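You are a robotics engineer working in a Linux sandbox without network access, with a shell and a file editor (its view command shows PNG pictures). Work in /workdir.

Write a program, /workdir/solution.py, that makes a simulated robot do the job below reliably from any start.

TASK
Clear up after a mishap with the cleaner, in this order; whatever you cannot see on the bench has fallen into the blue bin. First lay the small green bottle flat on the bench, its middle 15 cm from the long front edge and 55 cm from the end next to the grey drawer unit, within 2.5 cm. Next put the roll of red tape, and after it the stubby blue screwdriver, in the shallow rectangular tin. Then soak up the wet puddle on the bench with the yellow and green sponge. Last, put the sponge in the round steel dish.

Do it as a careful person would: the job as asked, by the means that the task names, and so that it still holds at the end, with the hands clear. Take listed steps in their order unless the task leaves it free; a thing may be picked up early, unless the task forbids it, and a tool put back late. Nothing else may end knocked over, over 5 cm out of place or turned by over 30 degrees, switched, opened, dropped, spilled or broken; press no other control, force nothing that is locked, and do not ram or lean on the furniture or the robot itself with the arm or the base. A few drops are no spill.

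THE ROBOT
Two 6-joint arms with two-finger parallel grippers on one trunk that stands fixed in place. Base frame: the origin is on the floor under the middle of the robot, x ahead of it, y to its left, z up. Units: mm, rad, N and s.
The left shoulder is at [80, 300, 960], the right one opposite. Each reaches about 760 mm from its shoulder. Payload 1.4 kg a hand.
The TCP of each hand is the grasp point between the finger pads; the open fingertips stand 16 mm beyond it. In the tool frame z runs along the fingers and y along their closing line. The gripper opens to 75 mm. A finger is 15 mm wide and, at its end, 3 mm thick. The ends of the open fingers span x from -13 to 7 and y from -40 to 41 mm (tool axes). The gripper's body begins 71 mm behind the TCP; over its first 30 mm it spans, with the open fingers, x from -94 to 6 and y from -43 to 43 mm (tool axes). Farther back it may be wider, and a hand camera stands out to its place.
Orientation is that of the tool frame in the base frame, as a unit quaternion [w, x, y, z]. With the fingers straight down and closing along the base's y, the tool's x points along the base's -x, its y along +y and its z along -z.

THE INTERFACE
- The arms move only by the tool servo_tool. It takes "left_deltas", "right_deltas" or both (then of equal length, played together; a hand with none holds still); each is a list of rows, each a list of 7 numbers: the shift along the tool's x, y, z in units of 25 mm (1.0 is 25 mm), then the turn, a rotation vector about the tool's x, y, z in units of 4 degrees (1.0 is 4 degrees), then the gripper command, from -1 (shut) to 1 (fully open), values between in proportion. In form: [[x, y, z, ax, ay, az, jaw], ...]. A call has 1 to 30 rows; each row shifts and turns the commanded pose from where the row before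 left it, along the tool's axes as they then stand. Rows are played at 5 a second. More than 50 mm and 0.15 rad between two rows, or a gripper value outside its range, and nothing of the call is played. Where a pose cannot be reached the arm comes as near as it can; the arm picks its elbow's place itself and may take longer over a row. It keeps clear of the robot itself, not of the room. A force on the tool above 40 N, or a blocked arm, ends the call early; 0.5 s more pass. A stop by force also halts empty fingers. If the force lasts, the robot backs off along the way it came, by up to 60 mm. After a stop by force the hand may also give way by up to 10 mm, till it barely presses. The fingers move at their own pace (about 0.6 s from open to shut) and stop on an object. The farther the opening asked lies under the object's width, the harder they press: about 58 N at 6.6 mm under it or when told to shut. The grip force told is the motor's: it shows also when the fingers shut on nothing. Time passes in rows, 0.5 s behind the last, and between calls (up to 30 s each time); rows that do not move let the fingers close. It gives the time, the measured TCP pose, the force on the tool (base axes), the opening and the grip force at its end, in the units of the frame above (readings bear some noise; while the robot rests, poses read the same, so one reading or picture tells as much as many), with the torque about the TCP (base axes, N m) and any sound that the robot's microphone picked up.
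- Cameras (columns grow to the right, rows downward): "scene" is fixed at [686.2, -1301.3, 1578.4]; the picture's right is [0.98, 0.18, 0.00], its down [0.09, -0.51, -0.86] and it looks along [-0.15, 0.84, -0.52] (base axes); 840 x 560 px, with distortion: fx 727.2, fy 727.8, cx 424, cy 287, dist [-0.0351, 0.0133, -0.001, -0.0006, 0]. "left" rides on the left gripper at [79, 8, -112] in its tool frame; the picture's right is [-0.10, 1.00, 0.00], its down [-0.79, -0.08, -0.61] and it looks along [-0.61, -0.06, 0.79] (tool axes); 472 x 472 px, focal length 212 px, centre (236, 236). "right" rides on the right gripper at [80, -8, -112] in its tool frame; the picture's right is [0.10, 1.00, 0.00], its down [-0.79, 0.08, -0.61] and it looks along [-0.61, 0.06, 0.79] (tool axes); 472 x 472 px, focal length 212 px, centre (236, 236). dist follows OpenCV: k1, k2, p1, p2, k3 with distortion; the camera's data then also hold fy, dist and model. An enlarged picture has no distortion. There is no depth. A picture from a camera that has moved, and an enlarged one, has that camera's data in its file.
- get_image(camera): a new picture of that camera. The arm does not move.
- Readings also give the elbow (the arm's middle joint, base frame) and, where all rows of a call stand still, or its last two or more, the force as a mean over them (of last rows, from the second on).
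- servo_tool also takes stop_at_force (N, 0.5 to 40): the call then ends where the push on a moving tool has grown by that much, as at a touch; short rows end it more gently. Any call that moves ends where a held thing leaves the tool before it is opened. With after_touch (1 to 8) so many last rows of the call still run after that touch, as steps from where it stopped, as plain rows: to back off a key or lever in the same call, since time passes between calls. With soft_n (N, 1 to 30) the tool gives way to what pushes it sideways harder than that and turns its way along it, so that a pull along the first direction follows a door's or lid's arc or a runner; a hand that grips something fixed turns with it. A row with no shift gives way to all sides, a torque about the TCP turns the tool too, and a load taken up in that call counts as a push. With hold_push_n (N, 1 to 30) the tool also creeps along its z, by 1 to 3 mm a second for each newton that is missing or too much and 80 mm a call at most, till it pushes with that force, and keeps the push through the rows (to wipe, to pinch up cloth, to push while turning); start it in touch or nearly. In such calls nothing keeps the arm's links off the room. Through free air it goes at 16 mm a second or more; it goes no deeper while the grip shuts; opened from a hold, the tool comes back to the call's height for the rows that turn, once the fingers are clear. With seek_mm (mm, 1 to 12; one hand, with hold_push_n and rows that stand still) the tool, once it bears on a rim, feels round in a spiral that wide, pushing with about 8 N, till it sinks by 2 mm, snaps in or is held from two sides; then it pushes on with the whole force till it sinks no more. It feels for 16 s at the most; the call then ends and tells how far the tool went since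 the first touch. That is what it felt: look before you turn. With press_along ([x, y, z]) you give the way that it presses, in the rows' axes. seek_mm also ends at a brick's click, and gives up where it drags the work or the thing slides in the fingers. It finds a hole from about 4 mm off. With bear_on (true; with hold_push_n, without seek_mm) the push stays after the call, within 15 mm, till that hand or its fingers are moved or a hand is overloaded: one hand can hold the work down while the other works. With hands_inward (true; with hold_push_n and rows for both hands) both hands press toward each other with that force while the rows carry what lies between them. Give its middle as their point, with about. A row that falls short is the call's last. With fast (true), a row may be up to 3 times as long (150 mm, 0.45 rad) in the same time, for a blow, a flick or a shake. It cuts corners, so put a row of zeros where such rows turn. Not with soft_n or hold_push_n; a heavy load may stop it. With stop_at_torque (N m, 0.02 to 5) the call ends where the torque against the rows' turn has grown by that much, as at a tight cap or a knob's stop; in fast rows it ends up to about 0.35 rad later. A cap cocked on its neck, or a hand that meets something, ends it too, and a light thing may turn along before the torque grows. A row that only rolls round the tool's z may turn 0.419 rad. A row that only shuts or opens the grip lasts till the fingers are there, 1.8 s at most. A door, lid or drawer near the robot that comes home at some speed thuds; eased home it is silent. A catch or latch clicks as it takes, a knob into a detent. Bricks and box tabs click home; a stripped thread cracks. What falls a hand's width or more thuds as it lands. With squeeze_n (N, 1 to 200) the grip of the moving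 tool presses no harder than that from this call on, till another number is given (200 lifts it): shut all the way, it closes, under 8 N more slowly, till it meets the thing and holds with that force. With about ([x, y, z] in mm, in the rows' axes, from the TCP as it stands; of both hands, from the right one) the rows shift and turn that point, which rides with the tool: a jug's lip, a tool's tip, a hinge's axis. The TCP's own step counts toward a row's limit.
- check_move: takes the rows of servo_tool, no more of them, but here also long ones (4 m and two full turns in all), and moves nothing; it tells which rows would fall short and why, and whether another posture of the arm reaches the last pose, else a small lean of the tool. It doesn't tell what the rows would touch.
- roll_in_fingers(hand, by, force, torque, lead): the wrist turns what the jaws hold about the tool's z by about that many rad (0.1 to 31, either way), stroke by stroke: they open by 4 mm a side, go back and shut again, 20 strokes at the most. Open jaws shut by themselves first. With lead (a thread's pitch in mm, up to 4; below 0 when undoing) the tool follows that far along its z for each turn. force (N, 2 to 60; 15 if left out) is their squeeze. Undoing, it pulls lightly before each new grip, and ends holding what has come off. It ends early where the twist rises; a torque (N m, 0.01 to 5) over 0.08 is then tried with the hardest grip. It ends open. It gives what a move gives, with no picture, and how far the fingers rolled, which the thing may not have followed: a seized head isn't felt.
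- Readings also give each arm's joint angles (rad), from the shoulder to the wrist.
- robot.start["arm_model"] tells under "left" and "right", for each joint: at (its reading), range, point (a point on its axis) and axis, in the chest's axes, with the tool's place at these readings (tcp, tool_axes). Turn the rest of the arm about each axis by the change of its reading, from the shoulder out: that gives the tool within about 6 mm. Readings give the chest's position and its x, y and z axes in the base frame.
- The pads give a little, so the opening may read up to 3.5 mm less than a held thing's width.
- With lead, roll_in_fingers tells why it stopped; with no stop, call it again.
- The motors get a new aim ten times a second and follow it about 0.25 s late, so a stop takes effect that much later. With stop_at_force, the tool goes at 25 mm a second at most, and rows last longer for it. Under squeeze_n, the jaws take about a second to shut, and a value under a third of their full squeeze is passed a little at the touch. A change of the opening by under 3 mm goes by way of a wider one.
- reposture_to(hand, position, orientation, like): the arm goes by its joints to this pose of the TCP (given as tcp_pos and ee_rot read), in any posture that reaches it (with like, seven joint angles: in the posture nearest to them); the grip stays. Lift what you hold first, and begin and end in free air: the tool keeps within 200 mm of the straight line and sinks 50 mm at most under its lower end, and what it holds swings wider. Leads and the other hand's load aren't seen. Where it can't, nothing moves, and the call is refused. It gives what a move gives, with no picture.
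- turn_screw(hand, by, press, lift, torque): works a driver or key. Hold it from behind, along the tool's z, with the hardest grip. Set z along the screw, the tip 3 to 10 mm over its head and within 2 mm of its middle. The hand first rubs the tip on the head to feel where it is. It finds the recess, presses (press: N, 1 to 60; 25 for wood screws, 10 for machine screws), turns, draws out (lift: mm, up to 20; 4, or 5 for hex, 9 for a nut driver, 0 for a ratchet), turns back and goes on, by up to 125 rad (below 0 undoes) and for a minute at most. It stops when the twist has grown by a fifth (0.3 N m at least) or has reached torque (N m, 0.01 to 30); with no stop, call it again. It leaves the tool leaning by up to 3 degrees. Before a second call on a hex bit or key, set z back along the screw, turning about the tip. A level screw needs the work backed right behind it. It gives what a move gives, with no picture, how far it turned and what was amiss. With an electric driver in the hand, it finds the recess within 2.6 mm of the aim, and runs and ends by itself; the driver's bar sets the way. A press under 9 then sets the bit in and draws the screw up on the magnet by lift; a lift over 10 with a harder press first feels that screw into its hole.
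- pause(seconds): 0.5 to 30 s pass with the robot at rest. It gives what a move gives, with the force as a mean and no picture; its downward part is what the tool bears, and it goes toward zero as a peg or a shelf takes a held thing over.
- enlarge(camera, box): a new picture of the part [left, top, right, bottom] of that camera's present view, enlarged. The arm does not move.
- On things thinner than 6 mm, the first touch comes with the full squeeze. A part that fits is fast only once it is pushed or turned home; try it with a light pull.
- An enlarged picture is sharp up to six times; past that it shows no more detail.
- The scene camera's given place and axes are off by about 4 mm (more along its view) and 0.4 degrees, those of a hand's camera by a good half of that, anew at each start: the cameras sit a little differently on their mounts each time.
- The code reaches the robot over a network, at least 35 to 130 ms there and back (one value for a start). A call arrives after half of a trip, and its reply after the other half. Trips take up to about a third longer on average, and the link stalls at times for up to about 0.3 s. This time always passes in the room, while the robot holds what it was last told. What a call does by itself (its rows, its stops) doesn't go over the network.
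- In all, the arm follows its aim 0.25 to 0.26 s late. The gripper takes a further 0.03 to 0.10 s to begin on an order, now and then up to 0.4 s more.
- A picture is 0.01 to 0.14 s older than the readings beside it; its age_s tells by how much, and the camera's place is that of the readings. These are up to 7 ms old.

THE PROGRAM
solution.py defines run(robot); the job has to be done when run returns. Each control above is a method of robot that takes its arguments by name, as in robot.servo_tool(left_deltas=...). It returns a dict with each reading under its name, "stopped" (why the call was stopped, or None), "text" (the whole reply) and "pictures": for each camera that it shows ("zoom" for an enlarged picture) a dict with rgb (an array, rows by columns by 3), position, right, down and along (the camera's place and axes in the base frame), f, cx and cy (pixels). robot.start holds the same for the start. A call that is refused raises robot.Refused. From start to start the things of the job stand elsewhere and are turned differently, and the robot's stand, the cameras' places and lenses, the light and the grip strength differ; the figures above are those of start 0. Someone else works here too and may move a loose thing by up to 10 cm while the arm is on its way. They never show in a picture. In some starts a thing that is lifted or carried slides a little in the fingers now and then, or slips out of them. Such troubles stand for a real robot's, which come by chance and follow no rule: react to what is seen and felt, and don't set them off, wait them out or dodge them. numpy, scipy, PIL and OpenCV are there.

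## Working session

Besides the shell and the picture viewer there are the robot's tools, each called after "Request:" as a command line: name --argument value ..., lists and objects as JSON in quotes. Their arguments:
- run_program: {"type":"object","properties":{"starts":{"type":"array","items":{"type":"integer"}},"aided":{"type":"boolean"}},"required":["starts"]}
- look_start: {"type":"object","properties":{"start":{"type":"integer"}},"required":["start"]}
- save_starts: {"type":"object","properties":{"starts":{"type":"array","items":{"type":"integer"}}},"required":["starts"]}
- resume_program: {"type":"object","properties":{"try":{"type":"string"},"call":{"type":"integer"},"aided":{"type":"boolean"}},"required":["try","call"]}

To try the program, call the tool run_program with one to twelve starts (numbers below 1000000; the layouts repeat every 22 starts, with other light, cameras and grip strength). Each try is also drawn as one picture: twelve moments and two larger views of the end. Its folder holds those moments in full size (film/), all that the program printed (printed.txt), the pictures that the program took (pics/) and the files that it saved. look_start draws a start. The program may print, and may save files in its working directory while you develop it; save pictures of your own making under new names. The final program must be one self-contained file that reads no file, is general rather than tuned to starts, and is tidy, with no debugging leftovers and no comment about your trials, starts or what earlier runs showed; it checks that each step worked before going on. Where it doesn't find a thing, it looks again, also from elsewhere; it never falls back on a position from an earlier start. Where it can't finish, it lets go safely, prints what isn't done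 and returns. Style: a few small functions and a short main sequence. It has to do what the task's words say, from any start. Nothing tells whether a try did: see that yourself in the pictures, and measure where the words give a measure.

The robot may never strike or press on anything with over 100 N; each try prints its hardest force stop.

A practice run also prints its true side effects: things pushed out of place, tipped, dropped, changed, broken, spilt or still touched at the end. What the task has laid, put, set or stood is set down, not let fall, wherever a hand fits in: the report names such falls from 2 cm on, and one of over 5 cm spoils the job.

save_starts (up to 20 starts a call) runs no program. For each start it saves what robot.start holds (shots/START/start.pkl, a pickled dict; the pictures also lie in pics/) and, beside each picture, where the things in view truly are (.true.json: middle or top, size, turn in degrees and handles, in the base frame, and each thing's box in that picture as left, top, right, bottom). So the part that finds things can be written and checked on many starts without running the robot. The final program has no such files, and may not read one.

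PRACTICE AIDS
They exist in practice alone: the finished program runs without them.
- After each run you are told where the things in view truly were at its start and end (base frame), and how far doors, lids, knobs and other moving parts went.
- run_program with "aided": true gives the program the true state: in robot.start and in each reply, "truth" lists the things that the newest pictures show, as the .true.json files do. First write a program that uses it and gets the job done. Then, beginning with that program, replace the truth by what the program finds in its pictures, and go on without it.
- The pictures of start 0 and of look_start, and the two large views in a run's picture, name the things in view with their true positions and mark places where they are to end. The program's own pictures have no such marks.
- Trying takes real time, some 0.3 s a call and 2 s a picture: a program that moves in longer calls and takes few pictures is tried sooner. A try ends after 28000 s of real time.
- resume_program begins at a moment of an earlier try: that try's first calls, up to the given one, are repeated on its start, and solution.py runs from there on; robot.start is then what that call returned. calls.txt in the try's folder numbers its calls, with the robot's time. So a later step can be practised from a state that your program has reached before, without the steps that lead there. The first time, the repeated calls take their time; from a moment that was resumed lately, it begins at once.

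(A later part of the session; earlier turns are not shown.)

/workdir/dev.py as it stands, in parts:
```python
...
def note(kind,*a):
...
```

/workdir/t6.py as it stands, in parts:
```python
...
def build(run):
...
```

```bash
cd /workdir && cat p2_move.py
```

```text
# ---------------------------------------------------------------- the arms

DOWN = np.diag([-1.0, 1.0, -1.0])
TRAVEL_Z = BENCH_Z + 140
WIDE_OPEN = 75
FRICTION_LAG = np.array([0.2, 0.7, 0, 0.3, 0.15, 0.3, 0.25])  # degrees, shoulder to wrist
OFFSET_SD = np.array([0.5, 0.5, 0.01, 0.7, 2, 2, 2, 4, 4, 4, 0.7, 0.7, 0.7])  # of each joint, and of the whole pose


def attitude(yaw, tilt=(0, 0)):
    """Tool axes: fingers down and closing along y, turned by yaw, tipped by a rotation vector."""
    return Rotation.from_rotvec([*tilt, 0], degrees=True).as_matrix() @ turn(yaw) @ DOWN


def yaw_and_tilt(axes):
    """The inverse of attitude, as one array."""
    fingers = axes[:, 2]
    tilt = np.array([fingers[1], -fingers[0]]) / max(np.hypot(*fingers[:2]), 1e-9)
    tilt *= np.degrees(np.arccos(np.clip(-fingers[2], -1, 1)))
    level = axes.T @ attitude(0, tilt)
    return np.array([np.degrees(np.arctan2(level[1, 0], level[0, 0])), *tilt])


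def box(*spans):
    return np.array(list(product(*spans)), float)


def hand_bodies(opening):
    """Convex outlines of the two fingers, the gripper's body and the camera, in the tool frame."""
    finger = np.array([[7, 0, 16], [-10, 0, 16], [7, 3, 16], [-10, 3, 16], [8, 0, -60], [8, 28, -58],
                       [-88, 0, -60], [-88, 24, -60]]) + [0, opening / 2, 0]
    body = np.r_[box((-94, 6), (-43, 43), [-62]), box((-94, 6), (-55, 55), (-100, -190))]
    camera = np.r_[box((64, 96), (-24, 24), (-96, -128)), box([6], (-12, 12), (-108, -135))]
    return [finger, finger * [1, -1, 1], body, camera]


class Arm:
    """One arm. Poses are (tcp, axes) in the frame that the aligned pictures agree on."""

    def __init__(self, robot, side):
        self.robot, self.side, self.reading = robot, side, robot.start
        self.shoulder = np.array([60, 300 if side == "left" else -300, 960])
        self.views = []  # those of its views whose error is known
        self.offsets = np.zeros(len(OFFSET_SD))
        self.lead = np.zeros(7)
        self.opening = WIDE_OPEN
        self.hold, self.load = None, []  # what it holds, and that thing's outline in the tool frame
        self.setbacks = 0  # since it last picked or placed something

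    def read(self, name):
        return np.array(self.reading[f"{self.side}_{name}"], float)

    def read_pose(self):
        return self.read("tcp_pos"), Rotation.from_quat(np.roll(self.read("ee_rot"), -1)).as_matrix()

    def bearing(self, point):
        return np.degrees(np.arctan2(point[1] - self.shoulder[1], point[0] - self.shoulder[0]))

    def effects(self):
        """How each of the offsets shifts and turns the tool where it now stands."""
        return np.c_[np.kron(np.eye(2), self.read_pose()[1]) @ self.jacobian(self.read("joint angles")), np.eye(6)]

    def calibrate(self):
        """Fit the offsets to the errors of all its views, and to the last one exactly."""
        weights = np.repeat([0.5, 3], 3)
        matrix = np.vstack([view.effects * weights[:, None] for view in self.views] + [np.diag(1 / OFFSET_SD)])
        errors = np.concatenate([view.error * weights for view in self.views] + [0 * OFFSET_SD])
        self.offsets = np.linalg.lstsq(matrix, errors, rcond=None)[0]
        self.offsets[-6:] += self.views[-1].error - self.views[-1].effects @ self.offsets

    def error(self, tcp):
        """Shift and turn from a pose as read near tcp to the true one; they swing round with the arm."""
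        swing = turn(self.bearing(tcp) - self.bearing(self.read("tcp_pos")))
        return (self.effects() @ self.offsets).reshape(2, 3) @ swing.T

    def pose(self):
        tcp, axes = self.read_pose()
        shift, twist = self.error(tcp)
        return tcp + shift, Rotation.from_rotvec(twist, degrees=True).as_matrix() @ axes

    def as_read(self, tcp, axes):
        shift, twist = self.error(tcp.reshape(-1, 3).mean(0))
        return tcp - shift, Rotation.from_rotvec(-twist, degrees=True).as_matrix() @ axes

    def spare_reach(self, tcp, axes):
        """Margins, in mm or degrees, to the limits of the arm's stretch and of the wrist's roll."""
        tcp, axes = self.as_read(tcp, axes)
        wrist = tcp + axes @ [-44, 0, -166.4] - self.shoulder
        radius = np.hypot(wrist[..., 0], wrist[..., 1])
        outward = wrist * [1, 1, 0] / radius[..., None]
        lean = np.arctan2((axes[..., 2] * outward).sum(-1), -axes[..., 2, 2])
        out, up = radius - 20 - 74 * np.sin(lean), wrist[..., 2] + 74 * np.cos(lean)
        span = np.hypot(out, up)
        forearm = np.arctan2(up, out) - np.arccos(np.clip((span ** 2 - 6192) / (504 * span), -1, 1))
        across = np.cross([0, 0, 1], outward)
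        roll = np.arctan2((axes[..., 0] * across).sum(-1), (axes[..., 1] * across).sum(-1))
        return np.min([503 - span, span - 200, -3 * np.degrees(forearm - lean) - 6], 0), 114 - abs(np.degrees(roll))

    def within_reach(self, tcp, axes):
        """These axes, leant outward as little as needed to reach tcp."""
        leans = np.arange(0, 60, 0.5)[:, None] * turn(self.bearing(tcp) - 90)[:, 0]
        choices = Rotation.from_rotvec(leans, degrees=True).as_matrix() @ axes
        return choices[np.minimum(self.spare_reach(tcp, choices)[0], 0).argmax()]

    def jacobian(self, joints):
        """How the tool shifts and turns, in its own axes, for one degree of each joint."""
        model = {name: np.array(value) for name, value in self.robot.start["arm_model"][self.side].items()}
        tcp, axes, columns = model["tcp"], model["tool_axes"].T, []
        for point, axis, angle in reversed(list(zip(model["point"], model["axis"], joints - model["at"]))):
            columns.insert(0, np.r_[np.radians(np.cross(axis, tcp - point)) @ axes, axis @ axes])
            spin = Rotation.from_rotvec(axis * angle).as_matrix()
            tcp, axes = point + spin @ (tcp - point), spin @ axes
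        return np.array(columns).T

    def step(self, here, there):
        """The shift and turn from one pose to another, in the tool's axes as they are read."""
        here, there = self.as_read(*here), self.as_read(*there)
        swing = Rotation.from_matrix(here[1].T @ there[1]).as_rotvec(degrees=True)
        return np.r_[(there[0] - here[0]) @ here[1], swing]

    def play(self, steps, damping=0.01, **options):
        """Run steps, leading each joint by its friction."""
        joints, rows = self.read("joint angles"), []
        for step in steps:
            jacobian = self.jacobian(joints)
            motion = np.linalg.solve(jacobian.T @ jacobian + damping * np.eye(7), jacobian.T @ step)
            lead = np.clip(self.lead + 5 * motion, -FRICTION_LAG, FRICTION_LAG)
            row = jacobian @ (motion + lead - self.lead) / [25, 25, 25, 4, 4, 4]
            rows.append([*row.tolist(), float(self.opening / WIDE_OPEN * 2 - 1)])
            joints, self.lead = joints + np.radians(motion), lead
        for k in range(0, len(rows), 30):
            self.reading = self.robot.servo_tool(**{f"{self.side}_deltas": rows[k:k + 30]}, **options)
            if self.reading["stopped"]:
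                raise Setback(f"the {self.side} arm was stopped: {self.reading['stopped']}")

    def move(self, tcp, axes, stride=25):
        """Go along a straight line, leaning outward where the reach demands it."""
        here, steps = self.pose(), []
        start, end = np.r_[here[0], yaw_and_tilt(here[1])], np.r_[tcp, yaw_and_tilt(axes)]
        count = int(max(np.linalg.norm((end - start)[:3]) / stride, np.linalg.norm((end - start)[3:]) / 4)) + 1
        for way in np.linspace(start, end, count + 1)[1:]:
            there = way[:3], self.within_reach(way[:3], attitude(way[3], way[4:]))
            step = self.step(here, there)
            pieces = int(np.linalg.norm(step[3:]) / 6) + 1
            steps += [step / pieces] * pieces
            here = there
        self.play(steps)
        note("move", self, tcp, axes)

    def settle(self, tcp, axes, stride=15, touch=4.5):
        """Move, then trim what is left over, unless the hand bears on something with the force of a touch."""
        self.move(tcp, axes, stride)
        for _ in range(4):
            left = self.pose()[0] - tcp
            if np.linalg.norm(left / [2, 2, 3]) < 1 or (left[2] > 0 and self.read("ft_force")[2] > touch):
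                break
            self.play([self.step(self.pose(), (tcp, self.within_reach(tcp, axes))) / 2] * 2, damping=1.0)
            note("trim", self, tcp, axes)

    def lower(self, tcp, axes, allowed, **options):
        self.settle(tcp, axes, 8, **options)
        if self.pose()[0][2] > tcp[2] + allowed:
            raise Setback(f"something is under the {self.side} hand")

    def rise(self):
        tcp, axes = self.pose()
        if tcp[2] < TRAVEL_Z - 80:
            self.move(tcp + 35 * UP, axes, 8)
        if tcp[2] < TRAVEL_Z - 10:
            self.move(np.array([*tcp[:2], TRAVEL_Z]), axes, 15)

    def travel(self, tcp, axes):
        """Cross the bench above everything on it, to tcp or to the place over it."""
        self.rise()
        self.move(np.array([*tcp[:2], max(tcp[2], TRAVEL_Z)]), axes)

    def press(self, force, rows):
        """Creep straight down till the hand bears on something with this force."""
        self.play([np.zeros(6)] * rows, hold_push_n=force, press_along=(-self.pose()[1][2]).tolist())
        note("press", self, *self.pose())

    def set_jaws(self, opening, **options):
        self.opening = opening
        self.play([np.zeros(6)] * 3, **options)
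        note("jaws", self, *self.pose())

    def check_hold(self):
        if abs(self.read("opening") / self.hold.grip.width - 1) > 0.6:
            tcp, thing = self.pose()[0], self.hold.thing
            thing.pose = np.array([*tcp[:2], support_z(tcp)]), thing.pose[1]
            self.let_go()
            raise Setback(f"the {thing.name} is not in the hand")

    def let_go(self):
        self.set_jaws(self.hold.grip.opening)
        self.hold, self.load = None, []
        self.rise()

    def recover(self, setback):
        """Lift the hand clear, and open it if it has lost its load."""
        print(f"Trying again, because {setback}.")
        self.setbacks += 1
        self.play([np.zeros(6)] * 3)
        if self.hold:
            with suppress(Setback):
                self.check_hold()
        self.rise()

    def give_up(self):
        """Set down what the hand holds, on the spot."""
        if self.hold:
            for _ in range(3):
                self.press(3, 20)
            self.let_go()
        self.rise()

    def view(self, with_load=False):
        picture = self.robot.get_image(camera=self.side)["pictures"][self.side]
        tcp, axes = self.read_pose()
        bodies = hand_bodies(self.read("opening"))[:3] + ([] if with_load else self.load)
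        bodies = [body @ axes.T + tcp for body in bodies]
        return View(picture, tcp, bodies, self.effects(), self.error(tcp).ravel(), self.views)

    def look(self):
        """A new view; where it can be tied to the earlier ones, it tells the arm's error anew."""
        view = self.view()
        view.find_marks()
        nearest = sorted(VIEWS[6:], key=lambda other: np.linalg.norm(other.tcp - view.tcp))
        links = common_marks(view, VIEWS[:6] + nearest[:3])
        if links:
            moved = min(np.linalg.norm(view.picture["position"] - self.views[-1].picture["position"]), 200)
            align([view], links, 1 + 0.01 * moved, 0.2 + 0.002 * moved)
            VIEWS.append(view)
            self.views.append(view)
            self.calibrate()
        note("look", self, view, links)
        return view

    def go_above(self, point, height=180, aside=0):
        """Put the camera where it has a good view of a point of the bench, past what the hand holds."""
        bearing, radius = self.bearing(point), np.clip(np.linalg.norm((point - self.shoulder)[:2]), 330, 620)
        radius = 177 + 0.66 * radius if self.hold else min(radius, 490)
        tcp = self.shoulder * [1, 1, 0] + turn(bearing) @ [radius, aside, BENCH_Z + height]
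        self.travel(tcp, attitude(bearing, 8 * turn(bearing - 90)[:2, 0]))

    def lookout(self, bearing, radius=375):
        return self.shoulder + turn(bearing) @ [radius, 0, 0]

    def search_points(self):
        return [self.lookout(bearing, radius) for radius in (590, 420) for bearing in (-32, -10, 12, 34)]

    def rest(self):
        self.go_above(self.lookout(np.sign(self.shoulder[1]) * 20), 220)
```

```bash
cd /workdir && cat p3_task.py
```

```text
# ---------------------------------------------------------------- choosing grips and places
# A spot is a row (x, y, z, yaw) for a thing's foot; a stance adds how the hand rolls about its x.

@dataclass
class Hold:
    thing: Thing
    grip: Grip
    flip: int   # 0 or 180: which way round the hand is
    pitch: int  # how far the hand leans, about the closing line
    shift: tuple = (0, 0, 0)  # how far the thing is seen to sit from where it was meant to

    def hand(self, stances):
        """The hand's pose for each stance."""
        yaw, roll = stances[..., 3], stances[..., 4]
        angles = np.stack([yaw + self.flip, roll, np.full_like(yaw, -self.pitch)], -1)
        axes = Rotation.from_euler("ZXY", angles, degrees=True).as_matrix() @ DOWN
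        point = turn(yaw) @ np.subtract(self.grip.point, self.shift)
        return stances[..., :3] + point - self.grip.short * axes[..., 2], axes

    def cost(self, arm, stances, obstacles):
        """For each stance, how near the hand comes to the arm's limits, to other things and to the floor."""
        tcp, axes = self.hand(stances)
        stretch, spin = arm.spare_reach(tcp, axes)
        bodies = hand_bodies(self.grip.opening)
        lowest = (np.vstack(bodies) @ axes[:, 2].T).min(0) + tcp[:, 2] - stances[:, 2]
        cost = (10 * np.exp(-stretch / 6) + 10 * np.exp(-spin / 3) + 4 * np.exp(-lowest / 3)
                + ((self.pitch - 22) / 25) ** 2 + (stances[:, 4] / 20) ** 2 + abs(self.grip.point[0]) / 10)
        able = cost < max(200, cost.min() * 2)
        near = obstacles[np.linalg.norm(obstacles - tcp.mean(0), axis=1) < 170 + np.ptp(tcp, axis=0).max()]
        cost[able] += 20 * np.exp(-gaps(bodies, tcp[able], axes[able], near) / 5)
        return cost

    def best_stance(self, arm, spots, costs, rolls, obstacles):
        """Cost and stance of the best of the spots, for the thing and the hand together."""
        stances = np.c_[np.repeat(spots, len(rolls), 0), np.tile(rolls, len(spots))]
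        costs = np.repeat(costs, len(rolls)) + self.cost(arm, stances, obstacles)
        return costs.min(), stances[costs.argmin()]


def gaps(bodies, origins, axes, obstacles):
    """For each pose, the least distance from convex bodies to obstacle points; below 0 if they overlap."""
    local = ((obstacles - origins[:, None]) @ axes).astype(np.float32)
    hulls = (np.unique(ConvexHull(body).equations.round(3), axis=0).astype(np.float32) for body in bodies)
    return np.min([(local @ hull[:, :-1].T + hull[:, -1]).max(2).min(1, initial=99) for hull in hulls], 0)


def walls(but, drops=(0, 14, 35, 60)):
    """Points round the top of each thing that stands about, and down its sides."""
    points = []
    for thing in (thing for thing in THINGS if thing.pose and thing is not but):
        for part in (thing.placed(part) for _, part in thing.form.parts):
            hull = np.array([(*p[:2], part[:, 2].max()) for p in part[ConvexHull(part[:, :2]).vertices]])
            points += [np.linspace(a, b, int(np.linalg.norm(b - a) / 7) + 1, endpoint=False) - drop * UP
                       for a, b in zip(hull, np.roll(hull, -1, 0)) for drop in drops]
    points = np.vstack(points)
    points = points[np.unique((points / 5).round(), axis=0, return_index=True)[1]]
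    return points[points[:, 2] > BENCH_Z]


def spots_round(pose, xs, ys, yaws):
    """Spots on a grid in the frame of a pose."""
    local = box(xs, ys, [0], yaws)
    return np.c_[local[:, :3] @ turn(pose[1]).T + [*pose[0][:2], support_z(pose[0])], local[:, 3] + pose[1]]


@dataclass
class Errand:
    """A thing, the arm that moves it, and where it is to go."""
    arm: Arm
    thing: Thing
    spots: callable       # gives the spots that would do
    vessel: Thing = None
    avoid: tuple = ()     # arrays of further points to keep it off
    slide: float = 12     # how high it is while it slides home in the vessel
    misses: int = 0       # picks in a row that went wrong

    def roomy_spots(self):
        """The spots, with a cost for how tight they are; on the bench, the best few of each yaw."""
        spots = self.spots()
        if self.vessel:
            return spots, np.zeros(len(spots))
        obstacles = np.vstack([walls(self.thing, [0]), *self.avoid])[:, :2]
        near = obstacles[cdist(obstacles, spots[:, :2]).min(1) < 110]
        room = gaps([self.thing.corners[:, :2]], spots[:, :2], turn(spots[:, 3])[:, :2, :2], near)
        by_yaw = [np.flatnonzero(spots[:, 3] == yaw) for yaw in np.unique(spots[:, 3])]
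        best = np.concatenate([group[room[group].argsort()[-6:]] for group in by_yaw])
        return spots[best], 20 * np.exp(-room[best] / 15)

    def plan(self, holds):
        """Of (cost, stance at the pick, hold) in rising order, the best with a stance at the place added."""
        places, obstacles, best = self.roomy_spots(), walls(self.thing), (np.inf,)
        for pick_cost, pick, hold in holds:
            if pick_cost < best[0]:
                rolls = range(-24, 25, 6) if self.thing.symmetry == 360 else [0]
                cost, place = hold.best_stance(self.arm, *places, rolls, obstacles)
                best = min(best, (pick_cost + cost, pick, hold, place), key=first)
        note("plan", self, best)
        return best[1:]

    def place(self):
        """The best stance for the thing as it is held."""
        return self.plan([(0, None, self.arm.hold)])[2]


def ways_to_pick(arm, thing):
    """(cost, stance, hold) for each hold, the best first."""
    spots = spots_round(thing.pose, [0], [0], [0] if thing.symmetry else range(0, 360, 10))
    holds = [Hold(thing, *choice) for choice in product(thing.form.grips, (0, 180), range(0, 56, 5))]
    choices = spots, np.zeros(len(spots)), range(-27, 28, 3), walls(thing)
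    return sorted([(*hold.best_stance(arm, *choices), hold) for hold in holds], key=first)


# ---------------------------------------------------------------- looking, picking and placing

def tie_survey():
    pairs = [(a, b) for a, b in combinations(VIEWS, 2) if np.linalg.norm(a.tcp - b.tcp) < 450]
    for view in VIEWS:
        view.find_marks()
    links = [link for a, b in pairs for link in common_marks(b, [a], 60)]
    for view in VIEWS:
        view.error = np.zeros(6)
    align(VIEWS, links, 4, 3)


def survey(left, right):
    """Look over the whole bench, tie the views together and find its edges and what stands on it."""
    for arm, bearings in ((right, (30, 0, -32)), (left, (-30, 0, 32))):
        for bearing in bearings:
            arm.go_above(arm.lookout(bearing), 230)
            arm.views.append(arm.view())
    VIEWS[:] = right.views + left.views
    tie_survey()
    EDGES.append(find_edge(np.array([1.0, 0, 0])))
    EDGES.append(find_edge(turn(-90) @ EDGES[0][0]))
    tie_survey()
    left.calibrate()
    right.calibrate()
    for thing, arm, views in ((BIN, right, VIEWS[:3]), (TIN, right, VIEWS[:3]),
                              (DISH, left, VIEWS[3:]), (SPONGE, left, [VIEWS[0], *VIEWS[3:]])):
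        if not spot(thing, views, arm.lookout(0, 400), 330):
            find(arm, thing)


def places_to_look(arm, thing):
    """Where a thing was, then the bin, then all round; a doubtful match is followed up at once."""
    for point in [pose[0] for pose in (thing.pose, BIN.pose) if pose] + arm.search_points():
        if thing.glimpse is not None:
            yield thing.glimpse
        yield point


def find(arm, thing):
    """Look till the thing is found, and renew the poses of its neighbours too."""
    for point in places_to_look(arm, thing):
        arm.go_above(point, aside=(0, 0, 80, -80)[arm.setbacks % 4])
        view = arm.look()
        if spot(thing, [view], point, 150):
            for other in THINGS:
                foot = (other.pose or BIN.pose or thing.pose)[0]
                if other is not thing and not arm.hold and np.linalg.norm(foot - thing.pose[0]) < 150:
                    spot(other, [view], foot, 110)
            return
    raise Unfinished(f"the {thing.name} is nowhere to be seen")


def pick_up(errand):
    """Come down on the thing, looking twice on the way, grip it and lift it. After a miss, aim a little aside."""
    arm, thing = errand.arm, errand.thing
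    stance, hold, _ = errand.plan(ways_to_pick(arm, thing))
    arm.set_jaws(hold.grip.opening)
    arm.travel(*hold.hand(stance))
    for height in (45, 25):
        stance = follow(arm, thing, stance)
        tcp, axes = hold.hand(stance)
        tcp += (0, 4, -4)[errand.misses % 3] * axes[:, 1]
        arm.settle(tcp + height * (UP - axes[2, 1] * axes[:, 1]), axes)
    errand.misses += 1
    arm.lower(tcp, axes, 9, touch=9 if thing is SPONGE else 4.5)
    if thing is SPONGE and abs(stance[4]) > 10 > arm.spare_reach(tcp, axes)[0]:
        draw_nearer(arm, thing)
    arm.set_jaws(0, squeeze_n=hold.grip.squeeze)
    arm.hold, arm.load = hold, [(thing.placed(thing.corners) - tcp) @ axes]
    arm.check_hold()
    errand.misses = arm.setbacks = 0
    arm.rise()
    arm.check_hold()


def draw_nearer(arm, thing):
    """Rolled jaws would tip a sponge at the limit of reach, so the open hand rakes it in."""
    tcp, axes = arm.pose()
    across = axes[:, 1] * [1, 1, 0]
    arm.settle(tcp + 55 * across * np.sign((arm.shoulder - tcp) @ across), axes, 6)
    raise Setback(f"the {thing.name} had to be drawn nearer")


def follow(arm, thing, stance):
    """The stance, moved along with a thing as a new view shows it. In the end the view from above wins."""
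    foot, yaw = thing.pose
    if not confirm(thing, arm.look()) and arm.setbacks % 4 != 3:
        raise Setback(f"the {thing.name} is not where it was")
    return np.r_[thing.placed((stance[:3] - foot) @ turn(yaw)), stance[3] + thing.pose[1] - yaw, stance[4]]


def see_how_held(arm, stance):
    """A ring swivels as the jaws shut on its wall: see where it sits, as if it were down already."""
    hold, (tcp, axes), (goal, goal_axes) = arm.hold, arm.read_pose(), arm.hold.hand(stance)
    view, matches = arm.view(with_load=True), []
    for sunk in (-4, 0, 4):
        view.error = np.r_[goal + sunk * UP - tcp, Rotation.from_matrix(goal_axes @ axes.T).as_rotvec(degrees=True)]
        matches.append(refine(view, hold.thing, stance[:3], 0))
    score, (foot, _) = max(matches, key=first)
    if score > hold.thing.sure:
        hold.shift += (foot - stance[:3]) * [1, 1, 0] @ turn(stance[3])
    note("held", [(round(m[0], 2), ((m[1][0] - stance[:3]) @ turn(stance[3]))[:2]) for m in matches])


def set_down(errand):
    """Lower the held thing clear of a vessel's walls, slide it home, and let go if it is low enough."""
    arm, vessel, way_in = errand.arm, errand.vessel, np.zeros(3)
    if vessel:
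        find(arm, vessel)
    stance = errand.place()
    tcp, axes = arm.hold.hand(stance)
    arm.travel(tcp, axes)
    arm.look()
    arm.settle(tcp + 60 * UP, axes)
    if vessel:
        stance = follow(arm, vessel, stance)
        way_in[:2] = turn(vessel.pose[1])[:2, :2] @ np.clip(-vessel.local(stance[:3])[:2], -9, 9)
    else:
        arm.look()
    if not errand.thing.symmetry:
        see_how_held(arm, stance)
    arm.check_hold()
    tcp, axes = arm.hold.hand(stance)
    arm.settle(tcp + way_in + 45 * UP, axes)
    arm.settle(tcp + way_in + (errand.slide + 3) * UP, axes, 8)
    if np.linalg.norm(way_in) > 5:
        arm.settle(tcp - way_in / 3 + (errand.slide - 3) * UP, axes, 4)
    arm.lower(tcp - way_in / 3 - 3 * UP, axes, 12 + 7 * arm.setbacks)
    arm.let_go()
    errand.thing.pose, arm.setbacks = (stance[:3], stance[3]), 0


def run_errand(errand, arrived):
    """Pick and place till a look from above shows the thing in place; it grows less fussy with each go."""
    arm, placed = errand.arm, 0
    for _ in range(10):
        try:
            if not arm.hold:
                find(arm, errand.thing)
                fell = arm.setbacks in (1, 2)  # even if it fell into place, it is to be set down properly
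                if arrived(placed) and not fell:
                    return
                pick_up(errand)
            set_down(errand)
            placed += 1
        except Setback as setback:
            arm.recover(setback)
    raise Unfinished(f"the {errand.thing.name} could not be put in its place")


# ---------------------------------------------------------------- the job

def bottle_goal():
    """Where the bottle's middle is to lie, and the yaw of the bench."""
    (front, front_offset), (end, end_offset) = EDGES
    point = front * (front_offset + GOAL_FROM_FRONT) + end * (end_offset + GOAL_FROM_END) + BENCH_Z * UP
    return point, np.degrees(np.arctan2(front[1], front[0]))


def off_goal(thing):
    return np.linalg.norm(thing.pose[0] - bottle_goal()[0])


def look_for_puddle(arms, views):
    puddle = find_puddle(views)
    for arm, point in [(arm, point) for arm in arms for point in arm.search_points()]:
        if puddle is None:
            arm.go_above(point)
            puddle = find_puddle([arm.look()])
    if puddle is None:
        raise Unfinished("the puddle is nowhere to be seen")
    note("puddle", puddle)
    return puddle


def park_sponge(arm, puddle):
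    """See that the sponge lies on a free part of the bench, well away from the bottle's place."""
    spots = spots_round(bottle_goal(), (-60, -30, 0), range(200, 481, 20), range(0, 360, 15))
    run_errand(Errand(arm, SPONGE, lambda: spots, avoid=(puddle[::10],)), lambda _: off_goal(SPONGE) > 170)
    arm.rest()


def lay_bottle(arm, puddle):
    """Aim a little wide of the puddle, to leave room for the sponge."""
    goal, yaw = bottle_goal()
    away = goal - puddle.mean(0)
    spots = spots_round((goal + 9 * away / np.linalg.norm(away), yaw), [0], [0], range(0, 360, 5))
    run_errand(Errand(arm, BOTTLE, lambda: spots, avoid=(puddle[::10],)),
               lambda placed: off_goal(BOTTLE) < min(13 + 2 * placed, 20))


def driver_spots(corners):
    """Spots with the handle in one of these corners of the tin and the shaft toward its other end."""
    return np.vstack([spots_round(TIN.pose, [35 * x], [17 * y], 90 + 90 * x + x * y * np.arange(-10, 41, 10))
                      for x, y in corners])


def tin_tape(arm):
    """The screwdriver fits only with the tape right in the corner across from its handle."""
    if not DRIVER.pose:
        find(arm, DRIVER)
    handle = Errand(arm, DRIVER, lambda: driver_spots(box((-1, 1), (-1, 1))), TIN).plan(ways_to_pick(arm, DRIVER))[2]
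    x, y, _ = -np.sign(TIN.local(handle[:3])) * TAPE_CORNER
    run_errand(Errand(arm, TAPE, lambda: spots_round(TIN.pose, [x], [y], range(0, 360, 10)), TIN),
               lambda placed: (abs(TIN.local(TAPE.pose[0]) - [x, y, 4]) < min(5 * placed ** 3, 60)).all()
               and inside(TIN, TAPE.pose[0], 25))


def tin_driver(arm):
    corner = -np.sign(TIN.local(TAPE.pose[0])[:2])
    run_errand(Errand(arm, DRIVER, lambda: driver_spots([corner]), TIN, slide=21),
               lambda _: inside(TIN, DRIVER.pose[0], 5))
    arm.rest()


def dab_stances(arm, wet, yaw):
    """A few stances that bring all wet points well under the sponge, as far as things nearby allow."""
    spots = spots_round((wet.mean(0), yaw), range(-60, 61, 3), range(-60, 61, 3), [0])
    stances, obstacles = np.c_[spots, np.zeros(len(spots))], walls(SPONGE)
    near = obstacles[np.linalg.norm(obstacles - wet.mean(0), axis=1) < 190]
    room = gaps(hand_bodies(arm.read("opening")) + arm.load, *arm.hold.hand(stances), near)
    stances, room = stances[room >= min(8, room.max())], room[room >= min(8, room.max())]
    depth = (SPONGE.corners.max(0) - abs((wet[::3] - stances[:, None, :3]) @ turn(yaw)))[..., :2].min(2)
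    covered = depth >= np.clip(depth.max(0) - 2, -6, 12)
    while covered.any():
        best = (covered.sum(1) + room / 200).argmax()
        note("dab", stances[best], "room %.0f" % room[best], covered[best].sum(), "of", covered.shape[1], "least depth %.0f" % depth.max(0).min())
        yield stances[best]
        covered = covered[:, ~covered[best]]


def dab(errand, wet):
    """Press the held sponge on the wet points, spot by spot."""
    arm, over = errand.arm, errand.place()
    arm.travel(*arm.hold.hand(over))
    arm.look()
    for stance in dab_stances(arm, wet, over[3]):
        tcp, axes = arm.hold.hand(stance)
        arm.settle(tcp + 18 * UP, axes)
        arm.press(5, 14)
        arm.check_hold()
        arm.move(arm.pose()[0] + 35 * UP, axes, 10)


def views_of(arm, puddle):
    """Two views, so that what the hand hides in one shows in the other."""
    for aside in (0, 150):
        arm.go_above(puddle.mean(0), 170, aside)
        yield arm.look()


def still_wet(arm, puddle):
    """The points in and about the puddle's place that look wet."""
    points = grid(puddle.mean(0), 150, 2, BENCH_Z)
    level = wetness(list(views_of(arm, puddle)), points, 12)
    near = cdist(points.reshape(-1, 3), puddle[::10]).min(1).reshape(level.shape) < 50
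    wet = cv2.morphologyEx((near & (level > 0.23)).astype(np.uint8), cv2.MORPH_OPEN, np.ones((3, 3)))
    note("wet", level, wet)
    return points[wet > 0]


def soak_up(arm, puddle):
    """See where the puddle has run to, and dab till no more than drops are left; the sponge stays in the hand."""
    wet = puddle = look_for_puddle([arm], list(views_of(arm, puddle)))
    errand = Errand(arm, SPONGE, lambda: spots_round((puddle.mean(0), 0), [0], [0], range(0, 360, 10)))
    for go in range(10):
        try:
            if arm.hold and go % 3 == 2:  # it may sit askew in the hand
                park_sponge(arm, puddle)
            if not arm.hold:
                find(arm, SPONGE)
                pick_up(errand)
            dab(errand, wet)
            wet = still_wet(arm, puddle)
            if len(wet) <= 0.005 * go * len(puddle):
                return
        except Setback as setback:
            arm.recover(setback)
    raise Unfinished("the bench stays wet")


def dish_sponge(arm):
    run_errand(Errand(arm, SPONGE, lambda: spots_round(DISH.pose, [0], [0], range(0, 360, 10)), DISH),
               lambda _: inside(DISH, SPONGE.pose[0], 45))
    arm.rest()


def check_bottle(arm, puddle):
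    """A round bottle rolls at a touch, so look at it once more."""
    find(arm, BOTTLE)
    if off_goal(BOTTLE) > 20:
        lay_bottle(arm, puddle)
    arm.rest()


def run(robot):
    left, right = arms = Arm(robot, "left"), Arm(robot, "right")
    to_do = {"clear the bottle's place": lambda: park_sponge(left, puddle),
             "lay the bottle flat": lambda: lay_bottle(right, puddle),
             "put the tape in the tin": lambda: tin_tape(right),
             "put the screwdriver in the tin": lambda: tin_driver(right),
             "soak up the puddle": lambda: soak_up(left, puddle),
             "put the sponge in the dish": lambda: dish_sponge(left),
             "check the bottle": lambda: check_bottle(right, puddle)}
    try:
        survey(left, right)
        puddle = look_for_puddle(arms, VIEWS)
        for name in list(to_do):
            to_do[name]()
            del to_do[name]
    except (Setback, Unfinished, robot.Refused) as trouble:
        print(f"Stopped, because {trouble}. Not done: {', '.join(to_do)}.")
        for arm in arms:
            with suppress(Setback, robot.Refused):
                arm.give_up()
```

```bash
cd /workdir && cat > build.sh <<'EOF'
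#!/bin/bash
# usage: build.sh task_part [dev]
cd /workdir
if [ "$2" = dev ]; then cat p1_see.py p2_move.py $1 dev.py > solution.py
else cat p1_see.py p2_move.py $1 | grep -v '^\s*note(' > solution.py; fi
python3 -m py_compile solution.py && wc -l solution.py
EOF
./build.sh p3_task.py; grep -n "note(\|truth\|open(\|pickle\|print(" solution.py; python3 -m pyflakes solution.py 2>&1 | head; awk 'length>120' solution.py | wc -l; cat dev.py
```

```text
1083 solution.py
607:        print(f"Trying again, because {setback}.")
1080:        print(f"Stopped, because {trouble}. Not done: {', '.join(to_do)}.")
python3.13: No module named pyflakes
0


# ======== development wrapper (not part of the final program)
import pickle, traceback, time
np.set_printoptions(precision=1, suppress=True, linewidth=200)
NAMES={'steel bin':BIN,'cleaner tin':TIN,'screw dish':DISH,'cleaner bottle':BOTTLE,'insulating tape':TAPE,'stubby screwdriver':DRIVER,'sponge':SPONGE}
def truth(T):
    out={}
    for t in T:
        th=NAMES.get(t['name'])
        if not th: continue
        c=np.array(t['centre'],float);yaw=t.get('yaw',0)
        if th is SPONGE:
            k=np.array(t['corners'])[:,:2];e=max([k[1]-k[0],k[2]-k[1]],key=np.linalg.norm);yaw=np.degrees(np.arctan2(e[1],e[0]))
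        if th is BOTTLE: yaw-=90
        if th is DRIVER: c=c-turn(yaw)[:,0]*24
        out[th]=(c,yaw,t.get('tilt'))
    return out
class Rec:
    def __init__(s,robot):
        s.r=robot; s.log=[('start',{},robot.start)]; s.start=robot.start; s.Refused=robot.Refused; s.truth=truth(robot.start.get('truth',[]))
    def __getattr__(s,n):
        def f(**k):
            o=getattr(s.r,n)(**k); s.log.append((n,k,o))
            s.truth.update(truth(o.get('truth') or []))
            return o
        return f
REC=[];OUT=[];ERRS={};EXTRA=[]
def out(*a): OUT.append('%3d '%(len(REC[0].log)-1 if REC else 0)+' '.join(map(str,a)))
def note(kind,*a):
    T=REC[0].truth if REC else {}
    if kind=='spots':
        th,ms=a;m=max(ms,key=lambda m:m[0]);kind='spot';a=(th,m[0][1],m[1]);far=[x[0][1] for x in ms if np.linalg.norm(x[1][0]-m[1][0])>15 or (th.symmetry and 30<(x[1][1]-m[1][1])%th.symmetry<th.symmetry-30)];extra=' %s form %d rival %.2f'%('FOUND' if m[0][0] else 'MISSED',th.forms.index(m[2]),max(far,default=0))
    else: extra=''
    if kind in('spot','confirm'):
        th,sc,(f,yaw),*seen=a;e='';extra+=' seen %.2f'%seen[0] if seen else ''
        if th in T:
            sy=th.symmetry or 1;e='err %s %.0f z%.0f tilt %s'%((f-T[th][0])[:2].round(),(yaw-T[th][1]+sy/2)%sy-sy/2,T[th][0][2],T[th][2])
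        out(kind,th.name,'%.2f'%sc,'' if sc>th.sure else 'LOW',f[:2].round(),'%.0f'%yaw,e,extra)
    elif kind in('move','trim','press','jaws'):
        arm,tcp,axes=a;p,A=arm.pose()
        out(kind,arm.side[0],p.round(),yaw_and_tilt(A).round(),'d',(p-tcp).round(),'F',arm.read('ft_force').round(),'o',arm.read('opening'),'sp %.0f'%arm.spare_reach(p,A)[0])
    elif kind=='look':
        arm,v,links=a;ERRS[len(REC[0].log)-1]=v.error.copy();out('look',arm.side[0],v.error,len(v.marks),sum(len(l[2]) for l in links))
    elif kind=='plan':
        e,(c,pick,h,pl)=a;out('PLAN' if pick is not None else 'PLACE',e.thing.name,'%.1f'%c,h.grip.point,h.flip,h.pitch,pick.round() if pick is not None else '',pl.round(),('loc %s %.0f'%(e.vessel.local(pl[:3])[:2].round(),(pl[3]-e.vessel.pose[1])%360)) if e.vessel else '')
    elif kind=='puddle':
        out('puddle',None if a[0] is None else (len(a[0]),a[0].mean(0),np.ptp(a[0],axis=0)),'goal',bottle_goal(),'true',T[BIN][0]+[10,210,0] if BIN in T else '')
    elif kind=='wet':
        out('wet',a[1].sum());EXTRA.append(a)
    else: out(kind,*a)
_print=print
def print(*a): out('PRINT',*a);_print(*a)
_run=run
def run(robot):
    r=Rec(robot);REC.append(r);t=time.process_time()
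    try: _run(r)
    except Exception: print(traceback.format_exc()[-600:])
    finally:
        out('cpu %.0f'%(time.process_time()-t),'MB',__import__('resource').getrusage(0).ru_maxrss//1024)
        pickle.dump(r.log,open('log.pkl','wb'));pickle.dump((ERRS,EXTRA,[v.error for v in VIEWS[:6]]),open('errs.pkl','wb'));open('dev.txt','w').write('\n'.join(OUT)+'\n')
```

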